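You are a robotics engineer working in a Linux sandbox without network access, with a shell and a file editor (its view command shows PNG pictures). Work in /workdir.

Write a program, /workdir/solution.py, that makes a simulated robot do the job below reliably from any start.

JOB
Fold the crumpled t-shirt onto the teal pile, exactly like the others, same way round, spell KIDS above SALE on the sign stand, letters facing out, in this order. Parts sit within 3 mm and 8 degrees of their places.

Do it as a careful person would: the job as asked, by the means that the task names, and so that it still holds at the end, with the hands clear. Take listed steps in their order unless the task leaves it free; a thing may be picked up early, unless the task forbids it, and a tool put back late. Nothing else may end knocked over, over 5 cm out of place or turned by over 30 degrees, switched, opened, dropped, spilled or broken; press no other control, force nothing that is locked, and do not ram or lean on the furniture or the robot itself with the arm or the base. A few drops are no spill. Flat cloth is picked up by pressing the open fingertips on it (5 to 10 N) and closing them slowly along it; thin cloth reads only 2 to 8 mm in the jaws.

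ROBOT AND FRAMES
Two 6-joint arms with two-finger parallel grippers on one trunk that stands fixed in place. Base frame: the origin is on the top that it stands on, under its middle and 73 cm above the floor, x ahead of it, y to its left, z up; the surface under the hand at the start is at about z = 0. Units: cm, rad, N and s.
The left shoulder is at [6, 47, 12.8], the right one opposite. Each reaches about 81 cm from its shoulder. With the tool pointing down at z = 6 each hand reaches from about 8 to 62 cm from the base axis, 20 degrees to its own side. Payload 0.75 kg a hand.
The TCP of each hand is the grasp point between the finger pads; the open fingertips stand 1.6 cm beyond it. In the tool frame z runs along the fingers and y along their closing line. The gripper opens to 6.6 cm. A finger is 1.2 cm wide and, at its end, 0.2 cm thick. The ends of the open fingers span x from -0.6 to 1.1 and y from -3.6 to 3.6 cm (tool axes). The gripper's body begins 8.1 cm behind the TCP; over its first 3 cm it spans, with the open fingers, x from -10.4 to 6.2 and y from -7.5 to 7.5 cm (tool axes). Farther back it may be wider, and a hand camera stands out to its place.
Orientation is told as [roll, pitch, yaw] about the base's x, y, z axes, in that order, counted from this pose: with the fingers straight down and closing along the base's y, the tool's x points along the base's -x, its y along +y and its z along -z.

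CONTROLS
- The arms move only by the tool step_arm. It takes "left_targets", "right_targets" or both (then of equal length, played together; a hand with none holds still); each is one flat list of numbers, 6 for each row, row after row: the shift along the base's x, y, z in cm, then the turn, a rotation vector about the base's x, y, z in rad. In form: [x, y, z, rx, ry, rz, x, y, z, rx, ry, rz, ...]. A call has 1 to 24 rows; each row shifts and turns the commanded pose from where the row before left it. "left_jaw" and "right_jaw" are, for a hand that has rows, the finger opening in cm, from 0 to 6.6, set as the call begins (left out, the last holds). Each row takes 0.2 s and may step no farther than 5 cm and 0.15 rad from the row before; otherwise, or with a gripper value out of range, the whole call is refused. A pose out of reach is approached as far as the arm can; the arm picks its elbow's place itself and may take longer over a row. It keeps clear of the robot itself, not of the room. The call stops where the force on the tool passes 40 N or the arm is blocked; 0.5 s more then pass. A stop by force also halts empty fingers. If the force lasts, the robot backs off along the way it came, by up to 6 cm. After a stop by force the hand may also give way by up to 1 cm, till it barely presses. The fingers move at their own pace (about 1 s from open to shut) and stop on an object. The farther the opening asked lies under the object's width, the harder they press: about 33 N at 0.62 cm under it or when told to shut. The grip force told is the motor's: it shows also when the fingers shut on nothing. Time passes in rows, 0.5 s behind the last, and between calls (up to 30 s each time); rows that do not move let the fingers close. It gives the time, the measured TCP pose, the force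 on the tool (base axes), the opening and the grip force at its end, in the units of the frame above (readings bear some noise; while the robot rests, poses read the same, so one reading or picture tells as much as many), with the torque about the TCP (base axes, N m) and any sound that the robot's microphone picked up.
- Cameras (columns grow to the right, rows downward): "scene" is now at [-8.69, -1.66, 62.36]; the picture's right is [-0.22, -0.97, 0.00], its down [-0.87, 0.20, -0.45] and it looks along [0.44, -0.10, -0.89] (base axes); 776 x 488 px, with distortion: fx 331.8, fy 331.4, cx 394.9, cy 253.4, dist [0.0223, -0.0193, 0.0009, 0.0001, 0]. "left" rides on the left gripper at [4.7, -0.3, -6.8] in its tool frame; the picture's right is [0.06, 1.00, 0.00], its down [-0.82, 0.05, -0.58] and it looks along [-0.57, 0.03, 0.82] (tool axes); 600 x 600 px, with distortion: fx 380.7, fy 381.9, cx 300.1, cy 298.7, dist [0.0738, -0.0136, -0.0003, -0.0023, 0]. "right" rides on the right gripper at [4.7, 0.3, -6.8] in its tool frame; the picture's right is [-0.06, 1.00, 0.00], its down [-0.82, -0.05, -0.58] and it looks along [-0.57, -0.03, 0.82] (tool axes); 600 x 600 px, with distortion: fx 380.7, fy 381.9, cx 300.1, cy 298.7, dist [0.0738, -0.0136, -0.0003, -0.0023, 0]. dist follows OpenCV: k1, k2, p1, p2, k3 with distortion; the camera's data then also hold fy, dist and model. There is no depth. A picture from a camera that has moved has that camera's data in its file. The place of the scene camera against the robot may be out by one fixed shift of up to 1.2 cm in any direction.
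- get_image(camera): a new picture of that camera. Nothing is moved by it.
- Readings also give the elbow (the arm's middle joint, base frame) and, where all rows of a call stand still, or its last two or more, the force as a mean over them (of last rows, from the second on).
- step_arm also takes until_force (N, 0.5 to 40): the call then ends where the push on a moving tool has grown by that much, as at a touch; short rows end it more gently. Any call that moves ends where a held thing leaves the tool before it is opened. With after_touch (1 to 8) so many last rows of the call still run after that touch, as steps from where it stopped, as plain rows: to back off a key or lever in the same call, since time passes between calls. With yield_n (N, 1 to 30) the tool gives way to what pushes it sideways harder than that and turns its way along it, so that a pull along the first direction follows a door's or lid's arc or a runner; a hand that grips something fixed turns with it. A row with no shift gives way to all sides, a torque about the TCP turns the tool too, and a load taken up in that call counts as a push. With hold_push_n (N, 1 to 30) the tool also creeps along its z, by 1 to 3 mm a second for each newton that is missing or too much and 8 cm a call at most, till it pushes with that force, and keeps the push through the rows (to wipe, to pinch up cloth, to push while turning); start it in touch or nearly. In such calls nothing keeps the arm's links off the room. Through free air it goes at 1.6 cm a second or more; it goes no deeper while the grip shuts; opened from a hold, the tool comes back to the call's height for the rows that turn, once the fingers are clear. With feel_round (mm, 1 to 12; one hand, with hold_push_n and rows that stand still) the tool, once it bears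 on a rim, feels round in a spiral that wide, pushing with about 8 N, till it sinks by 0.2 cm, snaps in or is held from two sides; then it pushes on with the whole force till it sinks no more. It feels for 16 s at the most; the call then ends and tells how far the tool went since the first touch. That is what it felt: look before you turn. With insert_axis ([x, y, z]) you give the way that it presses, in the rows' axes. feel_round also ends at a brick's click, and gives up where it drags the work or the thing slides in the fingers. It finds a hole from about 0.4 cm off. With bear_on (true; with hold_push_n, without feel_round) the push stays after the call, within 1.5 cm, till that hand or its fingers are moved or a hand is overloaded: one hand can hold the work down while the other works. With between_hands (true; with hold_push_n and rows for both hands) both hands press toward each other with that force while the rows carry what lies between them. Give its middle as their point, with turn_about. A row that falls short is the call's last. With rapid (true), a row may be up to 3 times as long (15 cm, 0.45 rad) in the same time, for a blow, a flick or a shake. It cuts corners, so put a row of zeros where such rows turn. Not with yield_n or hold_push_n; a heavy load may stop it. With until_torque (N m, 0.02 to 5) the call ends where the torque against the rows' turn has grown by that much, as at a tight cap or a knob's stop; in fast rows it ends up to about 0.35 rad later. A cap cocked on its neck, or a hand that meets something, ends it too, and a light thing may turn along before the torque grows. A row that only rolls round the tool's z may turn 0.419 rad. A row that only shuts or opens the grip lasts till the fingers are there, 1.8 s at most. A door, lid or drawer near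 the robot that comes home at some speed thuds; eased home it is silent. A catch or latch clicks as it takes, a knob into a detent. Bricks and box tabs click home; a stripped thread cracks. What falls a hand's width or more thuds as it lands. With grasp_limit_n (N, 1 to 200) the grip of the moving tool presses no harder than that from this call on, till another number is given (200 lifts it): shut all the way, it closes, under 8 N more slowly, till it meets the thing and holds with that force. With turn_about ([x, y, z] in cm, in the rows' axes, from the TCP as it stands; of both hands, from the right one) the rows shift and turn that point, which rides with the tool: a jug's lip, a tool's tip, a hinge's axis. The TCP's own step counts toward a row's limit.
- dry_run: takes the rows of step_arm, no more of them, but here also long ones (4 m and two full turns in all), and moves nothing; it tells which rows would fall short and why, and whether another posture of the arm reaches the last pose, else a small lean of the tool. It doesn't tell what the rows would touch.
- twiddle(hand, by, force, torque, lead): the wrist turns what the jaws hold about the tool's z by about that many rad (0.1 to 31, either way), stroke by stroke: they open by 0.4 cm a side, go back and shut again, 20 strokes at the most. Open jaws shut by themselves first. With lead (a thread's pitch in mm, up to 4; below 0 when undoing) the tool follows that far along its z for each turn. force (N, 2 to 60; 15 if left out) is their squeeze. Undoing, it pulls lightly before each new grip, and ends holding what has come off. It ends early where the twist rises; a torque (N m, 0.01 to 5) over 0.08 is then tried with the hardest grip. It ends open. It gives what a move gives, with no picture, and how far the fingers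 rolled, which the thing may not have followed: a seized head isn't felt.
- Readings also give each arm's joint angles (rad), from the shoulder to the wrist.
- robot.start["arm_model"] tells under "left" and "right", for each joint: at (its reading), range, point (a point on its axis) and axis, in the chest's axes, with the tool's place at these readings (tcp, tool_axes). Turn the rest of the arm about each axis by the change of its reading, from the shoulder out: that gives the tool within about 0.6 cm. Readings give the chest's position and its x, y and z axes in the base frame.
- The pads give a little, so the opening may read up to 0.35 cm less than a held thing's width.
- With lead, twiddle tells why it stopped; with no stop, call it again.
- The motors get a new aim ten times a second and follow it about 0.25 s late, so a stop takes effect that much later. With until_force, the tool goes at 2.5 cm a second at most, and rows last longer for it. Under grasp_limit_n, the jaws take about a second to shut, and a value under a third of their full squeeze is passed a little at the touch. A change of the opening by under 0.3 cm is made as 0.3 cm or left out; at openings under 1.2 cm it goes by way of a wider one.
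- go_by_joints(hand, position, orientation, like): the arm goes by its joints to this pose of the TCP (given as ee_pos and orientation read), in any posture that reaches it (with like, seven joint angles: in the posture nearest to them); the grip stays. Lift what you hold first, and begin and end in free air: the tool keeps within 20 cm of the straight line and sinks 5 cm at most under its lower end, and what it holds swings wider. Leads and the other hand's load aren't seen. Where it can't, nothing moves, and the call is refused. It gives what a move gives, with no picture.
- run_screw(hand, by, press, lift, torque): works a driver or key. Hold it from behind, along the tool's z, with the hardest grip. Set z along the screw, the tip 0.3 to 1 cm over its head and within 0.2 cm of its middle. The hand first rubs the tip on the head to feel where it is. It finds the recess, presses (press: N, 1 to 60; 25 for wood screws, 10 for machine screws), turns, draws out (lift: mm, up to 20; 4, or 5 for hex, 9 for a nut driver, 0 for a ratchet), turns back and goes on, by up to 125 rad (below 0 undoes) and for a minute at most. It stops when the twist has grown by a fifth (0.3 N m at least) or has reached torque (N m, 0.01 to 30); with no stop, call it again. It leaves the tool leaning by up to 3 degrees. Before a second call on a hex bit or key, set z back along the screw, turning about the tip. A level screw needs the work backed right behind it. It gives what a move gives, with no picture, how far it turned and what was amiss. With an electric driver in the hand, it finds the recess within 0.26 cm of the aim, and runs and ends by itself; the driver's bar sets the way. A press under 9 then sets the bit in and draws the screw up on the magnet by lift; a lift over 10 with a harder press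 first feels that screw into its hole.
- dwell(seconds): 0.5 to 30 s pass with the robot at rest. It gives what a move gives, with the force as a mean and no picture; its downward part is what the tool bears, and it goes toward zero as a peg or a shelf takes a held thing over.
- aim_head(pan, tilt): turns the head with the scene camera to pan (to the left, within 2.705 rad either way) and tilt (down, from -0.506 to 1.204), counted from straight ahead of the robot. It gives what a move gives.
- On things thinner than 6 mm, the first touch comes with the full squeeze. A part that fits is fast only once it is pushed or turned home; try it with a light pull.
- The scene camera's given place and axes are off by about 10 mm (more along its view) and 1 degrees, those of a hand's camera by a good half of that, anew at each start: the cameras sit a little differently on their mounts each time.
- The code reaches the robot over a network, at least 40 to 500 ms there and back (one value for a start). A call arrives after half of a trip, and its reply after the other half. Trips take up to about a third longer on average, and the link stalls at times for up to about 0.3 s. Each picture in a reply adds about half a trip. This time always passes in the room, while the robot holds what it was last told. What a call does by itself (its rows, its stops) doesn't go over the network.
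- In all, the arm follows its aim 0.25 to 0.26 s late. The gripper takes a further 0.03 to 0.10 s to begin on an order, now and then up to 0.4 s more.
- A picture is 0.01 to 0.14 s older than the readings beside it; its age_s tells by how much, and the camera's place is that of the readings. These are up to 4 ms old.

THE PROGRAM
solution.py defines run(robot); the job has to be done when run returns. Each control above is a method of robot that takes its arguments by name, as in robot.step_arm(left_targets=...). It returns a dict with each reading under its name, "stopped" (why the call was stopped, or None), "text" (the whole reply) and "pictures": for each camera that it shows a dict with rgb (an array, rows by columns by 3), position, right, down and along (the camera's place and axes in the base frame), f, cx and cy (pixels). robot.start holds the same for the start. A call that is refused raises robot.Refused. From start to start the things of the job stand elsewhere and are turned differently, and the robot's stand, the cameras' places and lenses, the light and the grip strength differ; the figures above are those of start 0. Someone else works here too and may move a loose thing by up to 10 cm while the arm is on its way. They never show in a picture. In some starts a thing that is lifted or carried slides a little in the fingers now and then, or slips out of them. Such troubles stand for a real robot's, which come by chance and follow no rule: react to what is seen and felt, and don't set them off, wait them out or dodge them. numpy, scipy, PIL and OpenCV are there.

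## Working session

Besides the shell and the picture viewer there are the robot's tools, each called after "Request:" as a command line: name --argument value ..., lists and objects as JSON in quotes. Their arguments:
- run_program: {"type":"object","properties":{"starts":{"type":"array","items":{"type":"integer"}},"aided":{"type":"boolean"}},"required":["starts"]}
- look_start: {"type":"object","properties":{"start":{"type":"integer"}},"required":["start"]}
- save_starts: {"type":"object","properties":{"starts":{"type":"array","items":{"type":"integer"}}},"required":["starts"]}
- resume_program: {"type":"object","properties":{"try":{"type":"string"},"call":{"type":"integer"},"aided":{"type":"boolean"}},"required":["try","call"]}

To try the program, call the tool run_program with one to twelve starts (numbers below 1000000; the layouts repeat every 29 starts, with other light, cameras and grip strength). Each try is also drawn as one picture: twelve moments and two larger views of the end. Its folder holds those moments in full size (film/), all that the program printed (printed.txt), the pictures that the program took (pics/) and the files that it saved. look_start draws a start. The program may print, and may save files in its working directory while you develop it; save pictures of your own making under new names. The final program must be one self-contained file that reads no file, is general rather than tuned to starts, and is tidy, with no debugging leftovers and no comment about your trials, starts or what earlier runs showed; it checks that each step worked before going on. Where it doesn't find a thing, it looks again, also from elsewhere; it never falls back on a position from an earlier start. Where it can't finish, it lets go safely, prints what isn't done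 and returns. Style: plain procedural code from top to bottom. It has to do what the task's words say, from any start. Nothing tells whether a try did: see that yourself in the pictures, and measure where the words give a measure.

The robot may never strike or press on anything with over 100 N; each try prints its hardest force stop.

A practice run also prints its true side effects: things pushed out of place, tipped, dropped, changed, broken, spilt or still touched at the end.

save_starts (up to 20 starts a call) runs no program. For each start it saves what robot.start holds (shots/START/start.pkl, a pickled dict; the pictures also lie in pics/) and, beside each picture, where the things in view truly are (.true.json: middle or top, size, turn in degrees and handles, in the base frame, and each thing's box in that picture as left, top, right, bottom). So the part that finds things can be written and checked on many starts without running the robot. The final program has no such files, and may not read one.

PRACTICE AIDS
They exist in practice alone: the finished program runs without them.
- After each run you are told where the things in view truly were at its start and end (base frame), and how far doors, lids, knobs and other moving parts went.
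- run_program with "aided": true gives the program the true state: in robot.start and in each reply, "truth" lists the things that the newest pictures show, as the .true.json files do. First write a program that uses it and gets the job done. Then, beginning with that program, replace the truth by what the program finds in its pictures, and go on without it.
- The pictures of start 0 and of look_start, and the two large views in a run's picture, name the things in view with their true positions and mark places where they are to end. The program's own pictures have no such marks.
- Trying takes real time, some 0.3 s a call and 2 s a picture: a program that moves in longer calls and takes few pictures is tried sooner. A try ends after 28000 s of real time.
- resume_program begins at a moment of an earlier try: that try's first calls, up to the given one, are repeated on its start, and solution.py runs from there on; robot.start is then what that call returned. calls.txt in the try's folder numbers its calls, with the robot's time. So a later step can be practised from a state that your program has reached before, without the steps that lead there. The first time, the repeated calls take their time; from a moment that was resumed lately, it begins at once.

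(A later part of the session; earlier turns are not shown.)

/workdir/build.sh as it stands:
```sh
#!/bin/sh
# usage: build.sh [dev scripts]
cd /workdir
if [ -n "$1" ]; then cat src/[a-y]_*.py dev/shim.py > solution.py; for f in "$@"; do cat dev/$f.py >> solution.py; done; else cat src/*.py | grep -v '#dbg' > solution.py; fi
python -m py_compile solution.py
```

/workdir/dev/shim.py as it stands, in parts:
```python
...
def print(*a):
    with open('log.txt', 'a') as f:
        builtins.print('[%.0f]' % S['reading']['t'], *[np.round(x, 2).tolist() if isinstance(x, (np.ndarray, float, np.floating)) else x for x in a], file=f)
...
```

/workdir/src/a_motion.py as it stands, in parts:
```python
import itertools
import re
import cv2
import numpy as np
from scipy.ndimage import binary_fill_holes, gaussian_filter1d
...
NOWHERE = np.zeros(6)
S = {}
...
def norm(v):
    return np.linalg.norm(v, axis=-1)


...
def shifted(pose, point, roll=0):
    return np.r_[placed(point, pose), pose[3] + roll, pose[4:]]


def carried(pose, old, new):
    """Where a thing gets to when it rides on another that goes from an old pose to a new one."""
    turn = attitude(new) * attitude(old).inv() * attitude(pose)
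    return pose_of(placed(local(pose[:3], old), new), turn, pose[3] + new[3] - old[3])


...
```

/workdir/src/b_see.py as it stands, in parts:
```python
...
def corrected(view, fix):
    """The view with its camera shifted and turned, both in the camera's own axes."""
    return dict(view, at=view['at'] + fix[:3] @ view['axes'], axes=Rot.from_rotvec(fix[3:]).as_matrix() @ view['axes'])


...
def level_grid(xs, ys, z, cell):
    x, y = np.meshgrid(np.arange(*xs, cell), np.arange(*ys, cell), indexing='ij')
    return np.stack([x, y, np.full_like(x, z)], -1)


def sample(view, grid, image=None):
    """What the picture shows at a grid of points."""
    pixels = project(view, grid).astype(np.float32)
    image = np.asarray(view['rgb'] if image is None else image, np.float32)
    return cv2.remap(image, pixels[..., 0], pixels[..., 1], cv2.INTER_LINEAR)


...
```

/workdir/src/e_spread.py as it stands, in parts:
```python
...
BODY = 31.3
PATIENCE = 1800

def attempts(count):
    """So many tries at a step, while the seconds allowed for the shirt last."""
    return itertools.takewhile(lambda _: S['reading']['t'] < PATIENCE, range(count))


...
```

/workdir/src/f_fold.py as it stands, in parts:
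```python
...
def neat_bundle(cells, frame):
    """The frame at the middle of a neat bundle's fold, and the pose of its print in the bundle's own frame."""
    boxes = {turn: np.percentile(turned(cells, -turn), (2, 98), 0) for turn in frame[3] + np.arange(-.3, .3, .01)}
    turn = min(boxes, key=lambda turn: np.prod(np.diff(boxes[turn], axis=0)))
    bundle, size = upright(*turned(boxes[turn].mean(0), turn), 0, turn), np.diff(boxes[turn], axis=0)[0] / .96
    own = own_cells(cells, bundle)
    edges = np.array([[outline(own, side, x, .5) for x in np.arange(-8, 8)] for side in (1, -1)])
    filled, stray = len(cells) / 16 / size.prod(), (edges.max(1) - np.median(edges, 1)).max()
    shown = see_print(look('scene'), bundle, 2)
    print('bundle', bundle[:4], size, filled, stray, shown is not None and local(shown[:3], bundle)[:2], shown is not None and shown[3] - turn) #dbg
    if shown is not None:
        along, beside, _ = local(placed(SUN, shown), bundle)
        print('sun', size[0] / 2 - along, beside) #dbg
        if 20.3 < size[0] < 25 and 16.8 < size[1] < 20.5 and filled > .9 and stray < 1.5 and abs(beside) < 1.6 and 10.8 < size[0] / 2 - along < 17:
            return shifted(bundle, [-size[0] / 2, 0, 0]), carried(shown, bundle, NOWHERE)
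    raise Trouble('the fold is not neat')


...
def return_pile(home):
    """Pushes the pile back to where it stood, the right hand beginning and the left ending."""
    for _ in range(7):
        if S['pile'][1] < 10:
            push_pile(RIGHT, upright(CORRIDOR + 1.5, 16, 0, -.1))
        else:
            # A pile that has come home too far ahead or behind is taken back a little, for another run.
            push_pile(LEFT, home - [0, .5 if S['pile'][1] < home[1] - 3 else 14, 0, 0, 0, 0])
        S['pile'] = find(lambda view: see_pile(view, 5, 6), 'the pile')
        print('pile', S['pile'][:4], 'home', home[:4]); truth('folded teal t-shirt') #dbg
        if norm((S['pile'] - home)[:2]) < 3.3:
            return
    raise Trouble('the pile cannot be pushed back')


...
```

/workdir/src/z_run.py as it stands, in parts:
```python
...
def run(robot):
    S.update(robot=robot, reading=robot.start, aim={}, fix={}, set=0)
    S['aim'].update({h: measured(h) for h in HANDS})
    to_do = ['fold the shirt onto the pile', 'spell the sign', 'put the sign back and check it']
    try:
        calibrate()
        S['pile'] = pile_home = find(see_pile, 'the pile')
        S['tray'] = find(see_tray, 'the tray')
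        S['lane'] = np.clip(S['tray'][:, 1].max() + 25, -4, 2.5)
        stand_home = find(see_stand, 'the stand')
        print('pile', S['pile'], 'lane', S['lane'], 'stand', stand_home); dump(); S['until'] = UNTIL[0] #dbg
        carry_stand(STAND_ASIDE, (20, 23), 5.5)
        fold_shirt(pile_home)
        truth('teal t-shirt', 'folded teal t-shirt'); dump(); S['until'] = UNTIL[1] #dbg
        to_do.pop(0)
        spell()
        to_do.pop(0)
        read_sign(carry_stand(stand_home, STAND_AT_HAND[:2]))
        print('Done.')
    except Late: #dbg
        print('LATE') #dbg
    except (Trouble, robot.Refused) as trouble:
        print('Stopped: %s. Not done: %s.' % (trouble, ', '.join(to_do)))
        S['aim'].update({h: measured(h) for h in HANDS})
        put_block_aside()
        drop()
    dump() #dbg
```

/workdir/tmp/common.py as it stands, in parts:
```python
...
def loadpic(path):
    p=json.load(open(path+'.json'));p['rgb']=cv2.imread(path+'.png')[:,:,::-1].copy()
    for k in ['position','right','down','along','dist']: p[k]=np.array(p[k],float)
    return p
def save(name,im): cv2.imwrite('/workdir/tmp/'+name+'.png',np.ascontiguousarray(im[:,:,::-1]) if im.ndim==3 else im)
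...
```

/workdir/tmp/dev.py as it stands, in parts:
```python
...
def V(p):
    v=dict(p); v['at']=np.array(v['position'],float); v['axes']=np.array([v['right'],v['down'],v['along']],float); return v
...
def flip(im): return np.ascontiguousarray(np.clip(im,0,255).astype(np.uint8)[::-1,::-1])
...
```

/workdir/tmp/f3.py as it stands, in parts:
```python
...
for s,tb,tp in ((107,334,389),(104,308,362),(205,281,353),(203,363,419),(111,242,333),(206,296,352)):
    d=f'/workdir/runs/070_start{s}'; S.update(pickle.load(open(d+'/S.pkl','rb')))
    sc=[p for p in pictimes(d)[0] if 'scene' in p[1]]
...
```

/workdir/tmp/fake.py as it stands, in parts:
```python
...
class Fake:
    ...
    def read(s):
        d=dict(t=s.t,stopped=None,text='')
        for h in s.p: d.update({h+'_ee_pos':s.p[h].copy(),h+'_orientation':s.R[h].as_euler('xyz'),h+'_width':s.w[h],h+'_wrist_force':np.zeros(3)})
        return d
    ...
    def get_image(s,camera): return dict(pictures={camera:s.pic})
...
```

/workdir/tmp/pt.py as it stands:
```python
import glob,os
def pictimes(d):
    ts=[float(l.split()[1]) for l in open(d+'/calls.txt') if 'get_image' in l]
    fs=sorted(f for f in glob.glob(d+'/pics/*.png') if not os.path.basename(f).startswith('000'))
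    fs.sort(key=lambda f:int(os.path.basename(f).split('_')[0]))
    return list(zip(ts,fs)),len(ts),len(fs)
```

View /workdir/tmp/m.png

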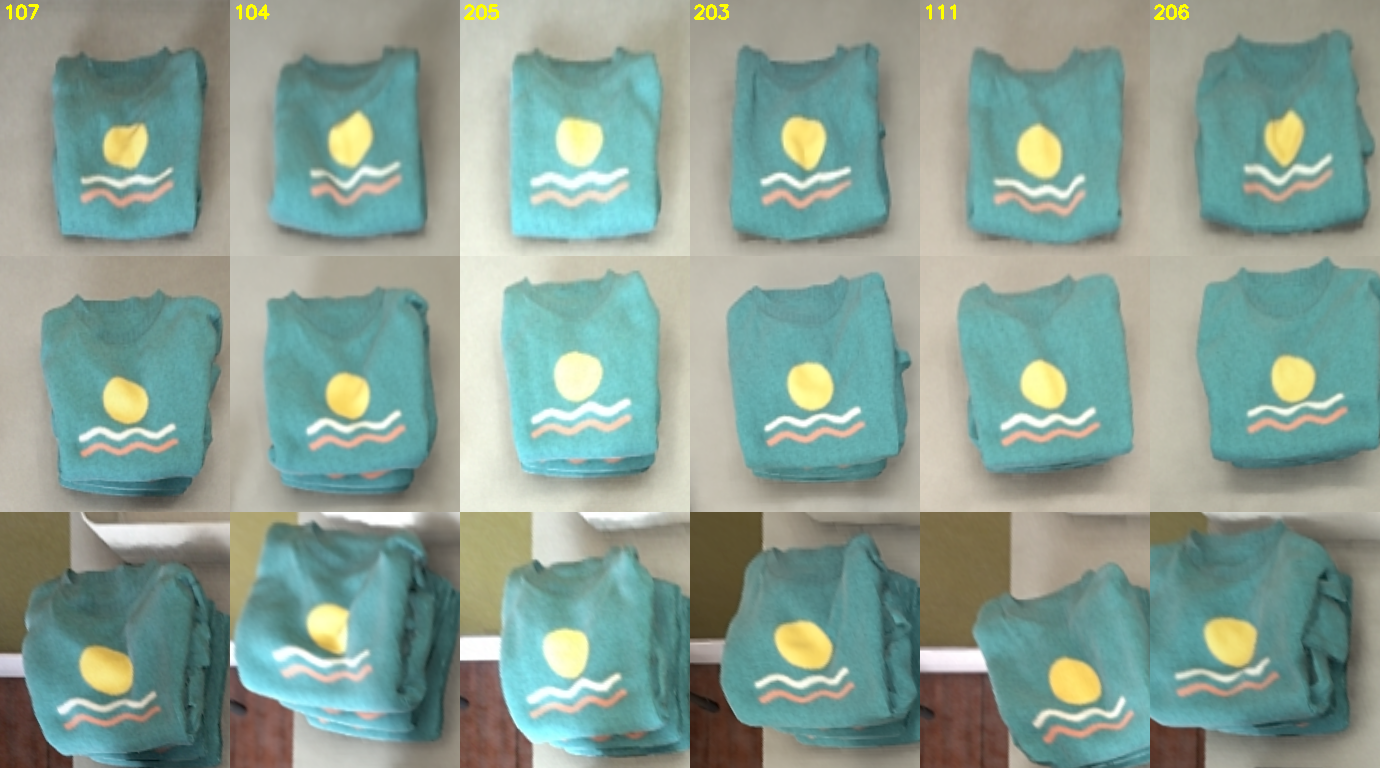

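```bash
cd /workdir; python - <<'E'
p='src/f_fold.py'; s=open(p).read()
s=s.replace("16.8 < size[1] < 20.5 and filled > .9 and stray < 1.5","16.8 < size[1] < 20.2 and filled > .9 and stray < 1.2")
s=s.replace("carried(shown, bundle, NOWHERE)","carried(shown, shifted(bundle, [-.4, 0, 0]), NOWHERE)")
s=s.replace("""    for _ in range(7):
        if S['pile'][1] < 10:""","""    for attempt in range(7):
        if S['pile'][1] < 10:""")
s=s.replace("home - [0, .5 if S['pile'][1] < home[1] - 3 else 14","home - [0, 1.3 if S['pile'][1] < home[1] - 3 else 14")
s=s.replace("if norm((S['pile'] - home)[:2]) < 3.3:","if norm((S['pile'] - home)[:2]) < (3.5 if attempt < 2 else 4):")
open(p,'w').write(s)
p='src/e_spread.py'; s=open(p).read()
s=s.replace("PATIENCE = 1800","PATIENCE = 7400")
s=s.replace("lambda _: S['reading']['t'] < PATIENCE","lambda _: time.monotonic() - S['began'] < PATIENCE")
open(p,'w').write(s)
p='src/a_motion.py'; s=open(p).read()
s=s.replace("import re\n","import re\nimport time\n",1)
open(p,'w').write(s)
for p in ('src/z_run.py','dev/z.py'):
    s=open(p).read().replace("fix={}, set=0)","fix={}, set=0, began=time.monotonic())"); open(p,'w').write(s)
E
cat > solution.py <<'E'
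import time
def run(robot):
    a = time.monotonic()
    for _ in range(3):
        r = robot.get_image(camera='scene')
    r = robot.dwell(seconds=2)
    print('clock', time.monotonic() - a, 'robot', r['t'], 'date', time.time())
E
cd tmp; cat > f4.py <<'E'
from dev import *
from pt import pictimes
from PIL import Image
cols=[]
for s,ts in ((110,(344,381)),(200,(235,270)),(206,(263,296)),(107,(303,334)),(203,(330,363)),(111,(209,242))):
    d=f'/workdir/runs/070_start{s}'; S.update(pickle.load(open(d+'/S.pkl','rb')))
    sc=[p for p in pictimes(d)[0] if 'scene' in p[1]]
    g=lambda t: corrected(V(loadpic(min(sc,key=lambda p:abs(p[0]-t))[1][:-4])),S['fix']['scene'])
    a=flip(sample(g(ts[0]),level_grid((12,62),(S['lane']-16,S['lane']+16),1,.14)))[:355,:228]
    b=flip(sample(g(ts[1]),level_grid((37,68),(S['lane']-16,S['lane']+16),2,.14)))[:220,:228]
    im=np.vstack([a,b]); im=(255*(im/255.)**.8).astype(np.uint8); cv2.putText(im,str(s),(3,18),0,.6,(255,255,0),2); cols.append(im)
Image.fromarray(np.hstack(cols)).save('m.png')
E
python f4.py
```

```text
(no output)
```

Request:
run_program --starts '[0]'

```text
start 0: the program ran to its end; ended at 3 s after 4 calls; force stops 0; side effects: none; picture: runs/071_start0/film.png
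truly, at the start (base frame, cm): teal t-shirt middle [30.2, 1.9, 3.0], its own corners (two of the hem, then the upper outer ends) [[31.0, -5.2, 0.2], [30.4, 0.3, 0.1], [40.4, 5.5, 0.1], [22.7, -4.1, 0.1]], the middle of its top edge [32.9, 10.6, 0.4], 20% lying open; sign stand middle [34.4, 29.4, 2.7], turned 163.0 degrees; letter block middle [39.9, -30.4, 2.0], turned -87.0 degrees; letter block middle [33.1, -35.6, 2.0], turned -87.0 degrees; letter block middle [39.9, -40.8, 2.0], turned -99.0 degrees; letter block middle [33.1, -25.2, 2.0], turned -83.0 degrees; letter block middle [27.0, -39.8, 1.5], turned -26.0 degrees; letter block middle [39.3, -36.9, 2.0], turned -88.0 degrees; letter block middle [33.1, -30.4, 2.0], turned -99.0 degrees; letter block middle [39.9, -25.2, 2.0], turned -99.0 degrees; letter tray middle [36.5, -33.0, 0.6], turned -90.0 degrees; orange shorts middle [56.7, -37.9, 3.6], its own corners (two of the hem, then the upper outer ends) [[61.5, -41.9, 0.5], [59.5, -30.9, 0.5], [61.8, -29.2, 3.0], [65.8, -42.2, 0.9]], the middle of its top edge [57.5, -29.4, 4.9], 19% lying open; sorting tub middle [56.5, -37.0, 3.0], turned -90.0 degrees
truly, at the end (base frame, cm): teal t-shirt middle [30.2, 1.9, 3.0], its own corners (two of the hem, then the upper outer ends) [[31.0, -5.2, 0.2], [30.4, 0.3, 0.1], [40.4, 5.5, 0.1], [22.7, -4.1, 0.1]], the middle of its top edge [32.9, 10.6, 0.4], 20% lying open; sign stand middle [34.4, 29.4, 2.7], turned 163.0 degrees; letter block middle [39.9, -30.4, 2.0], turned -87.0 degrees; letter block middle [33.1, -35.6, 2.0], turned -87.0 degrees; letter block middle [39.9, -40.8, 2.0], turned -99.0 degrees; letter block middle [33.1, -25.2, 2.0], turned -83.0 degrees; letter block middle [27.0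, -39.8, 1.5], turned -26.0 degrees; letter block middle [39.3, -36.9, 2.0], turned -88.0 degrees; letter block middle [33.1, -30.4, 2.0], turned -99.0 degrees; letter block middle [39.9, -25.2, 2.0], turned -99.0 degrees; letter tray middle [36.5, -33.0, 0.6], turned -90.0 degrees; orange shorts middle [56.7, -37.9, 3.6], its own corners (two of the hem, then the upper outer ends) [[61.5, -41.9, 0.5], [59.5, -30.9, 0.5], [61.8, -29.2, 3.0], [65.8, -42.2, 0.9]], the middle of its top edge [57.5, -29.4, 4.9], 19% lying open; sorting tub middle [56.5, -37.0, 3.0], turned -90.0 degrees
clock 5.082975406010519 robot 3.4 date 1798337465.5388925
```

View /workdir/tmp/m.png

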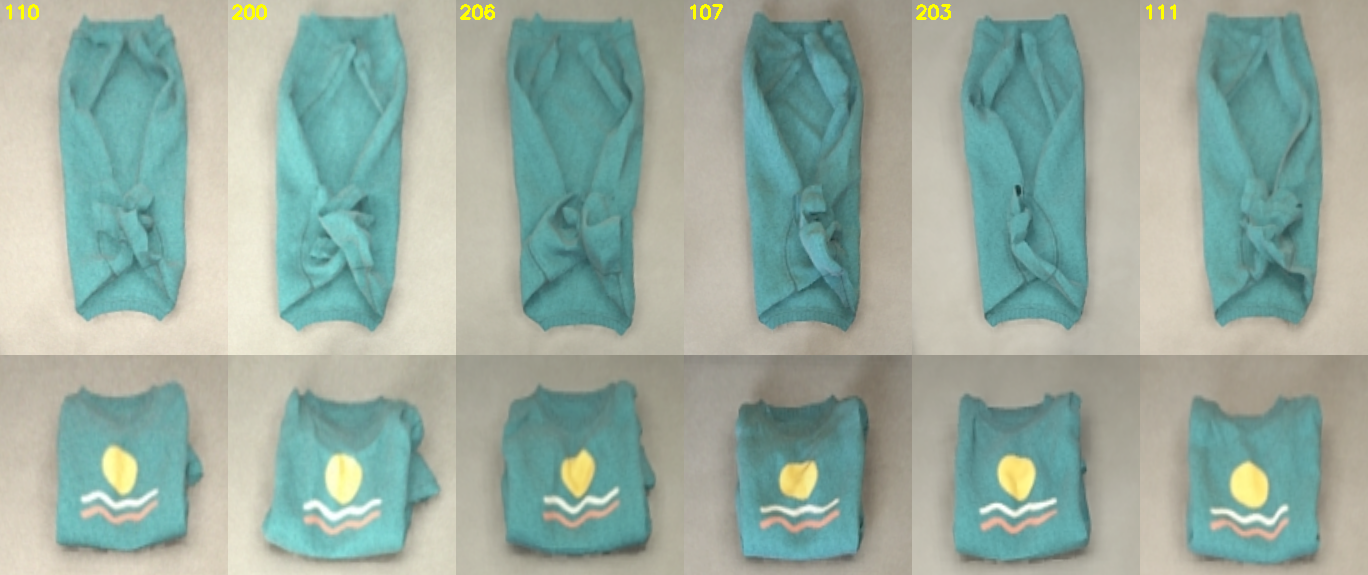

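```bash
cd /workdir; ./build.sh; wc -l solution.py; grep -n "PATIENCE\|began\|import time" solution.py; grep -n "#dbg\|truth\|dump(" solution.py; python -m pyflakes solution.py 2>&1 | head; diff dev/final_069.py solution.py
```

```text
1492 solution.py
3:import time
607:PATIENCE = 7400
612:    return itertools.takewhile(lambda _: time.monotonic() - S['began'] < PATIENCE, range(count))
1472:    S.update(robot=robot, reading=robot.start, aim={}, fix={}, set=0, began=time.monotonic())
python3.13: No module named pyflakes
2a3
> import time
604c605
< MAT = level_grid((2, 66), (-36, 38), .3, .25)
---
> MAT = level_grid((2, 70), (-36, 38), .3, .25)
606c607
< PATIENCE = 1100
---
> PATIENCE = 7400
611c612
<     return itertools.takewhile(lambda _: S['reading']['t'] < PATIENCE, range(count))
---
>     return itertools.takewhile(lambda _: time.monotonic() - S['began'] < PATIENCE, range(count))
755c756
<     hand = LEFT
---
>     hand = RIGHT if tip_toward(shirt_cells(), 2.4)[1] < 7 else LEFT
814,815c815,816
<     changes, was_face_down = [], False
<     for _ in attempts(10):
---
>     changes, areas, was_face_down = [], [], False
>     for _ in attempts(12):
817a819
>         areas.append(len(cells) / 16)
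824c826
<         elif len(changes) < 3:
---
>         elif len(changes) < 3 or (len(changes) < 8 and max(areas[-3:]) > 870):
866c868
<     carry(abreast([(17, 41), (44, 10), (51, 4), (56.5, 1.6)], apart), step=4.9)
---
>     carry(abreast([(17, 41), (45, 10), (52.3, 4), (57.8, 1.6)], apart), step=4.9)
946a949,950
>     # The right sleeve comes to lie on the left one, and so takes a wider turn.
>     line = HALF if hand == LEFT else HALF - .5
954c958
<     radius = start - HALF
---
>     radius = start - line
961c965
<         excess = np.mean([outline(own, side, x) for x in range(8, 17)]) - HALF
---
>         excess = np.mean([outline(own, side, x) for x in range(8, 17)]) - line
981c985
<     if min(edges) < 5.8 or max(edges) > 11.2:
---
>     if min(edges) < 5.6 or max(edges) > 11.2:
1057,1059c1061,1062
<         if 20.3 < size[0] < 25 and 16.8 < size[1] < 20.8 and filled > .9 and stray < 1.7 and abs(beside) < 1.6 and 10.8 < size[0] / 2 - along < 17:
<             # The bundle's height makes it seem to reach farther from the camera than it does.
<             return shifted(bundle, [-size[0] / 2, 0, 0]), carried(shown, shifted(bundle, [-1.1, .3, 0]), NOWHERE)
---
>         if 20.3 < size[0] < 25 and 16.8 < size[1] < 20.2 and filled > .9 and stray < 1.2 and abs(beside) < 1.6 and 10.8 < size[0] / 2 - along < 17:
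>             return shifted(bundle, [-size[0] / 2, 0, 0]), carried(shown, shifted(bundle, [-.4, 0, 0]), NOWHERE)
1094,1097c1097,1108
<     goal = shifted(fold, [-14, 0, 0])
<     for _ in range(5):
<         stop = upright(CORRIDOR, goal[1] + 20, 0, 0) if S['pile'][1] > goal[1] + 27 else goal
<         push_pile(LEFT, stop)
---
>     goal = shifted(fold, [-14.5, 0, 0], .06)
>     for attempt in range(9):
>         x, y = (S['pile'] - goal)[:2]
>         if y > 27:
>             stop = upright(min(CORRIDOR, goal[0] + 1), goal[1] + 20, 0, 0)
>         elif y > 15 and x > 2.6 and attempt < 4:
>             # So far ahead, the pile would catch the bundle's corner: it is taken back for another run.
>             stop = upright(max(goal[0], CORRIDOR - 1), goal[1] + 32, 0, 0)
>         else:
>             # So is a pile that has arrived askew.
>             stop = goal if y > 3 else upright(goal[0] - 1, goal[1] + 13, 0, 0)
>         push_pile(LEFT if y > 3 else RIGHT, stop)
1100c1111
<         if abs(S['pile'][1] - goal[1]) < 3:
---
>         if abs(S['pile'][1] - goal[1]) < 3 and (abs(S['pile'][3] - fold[3]) < .22 or attempt > 4):
1107c1118
<     for _ in range(7):
---
>     for attempt in range(7):
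1112c1123
<             push_pile(LEFT, home - [0, .5 if S['pile'][1] < home[1] - 3 else 14, 0, 0, 0, 0])
---
>             push_pile(LEFT, home - [0, 1.3 if S['pile'][1] < home[1] - 3 else 14, 0, 0, 0, 0])
1114c1125
<         if norm((S['pile'] - home)[:2]) < 3.3:
---
>         if norm((S['pile'] - home)[:2]) < (3.5 if attempt < 2 else 4):
1461c1472
<     S.update(robot=robot, reading=robot.start, aim={}, fix={}, set=0)
---
>     S.update(robot=robot, reading=robot.start, aim={}, fix={}, set=0, began=time.monotonic())
```

```bash
cd /workdir; cat runs/069_start*/printed.txt | sort | uniq -c | sort -rn | head; sed -i 's/^PATIENCE = 7400/PATIENCE = 6900/' src/e_spread.py; ./build.sh; cp solution.py dev/final_072.py; grep -n "^PATIENCE" solution.py; python -c "import solution; print(solution.run)"
```

```text
     15 the hem does not come to lie open
     10 Done.
      3 the fold is not neat
      3 the block is not where it was
      2 the stand is not where it was
      2 the folded edges cannot be picked up
      2 Stopped: the shirt is not folded onto the pile. Not done: fold the shirt onto the pile, spell the sign, put the sign back and check it.
      1 the sleeve cannot be picked up
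      1 the shirt does not lie square on the pile
      1 the shirt cannot be spread
607:PATIENCE = 6900
<function run at 0x7f4fd3dd9d00>
```

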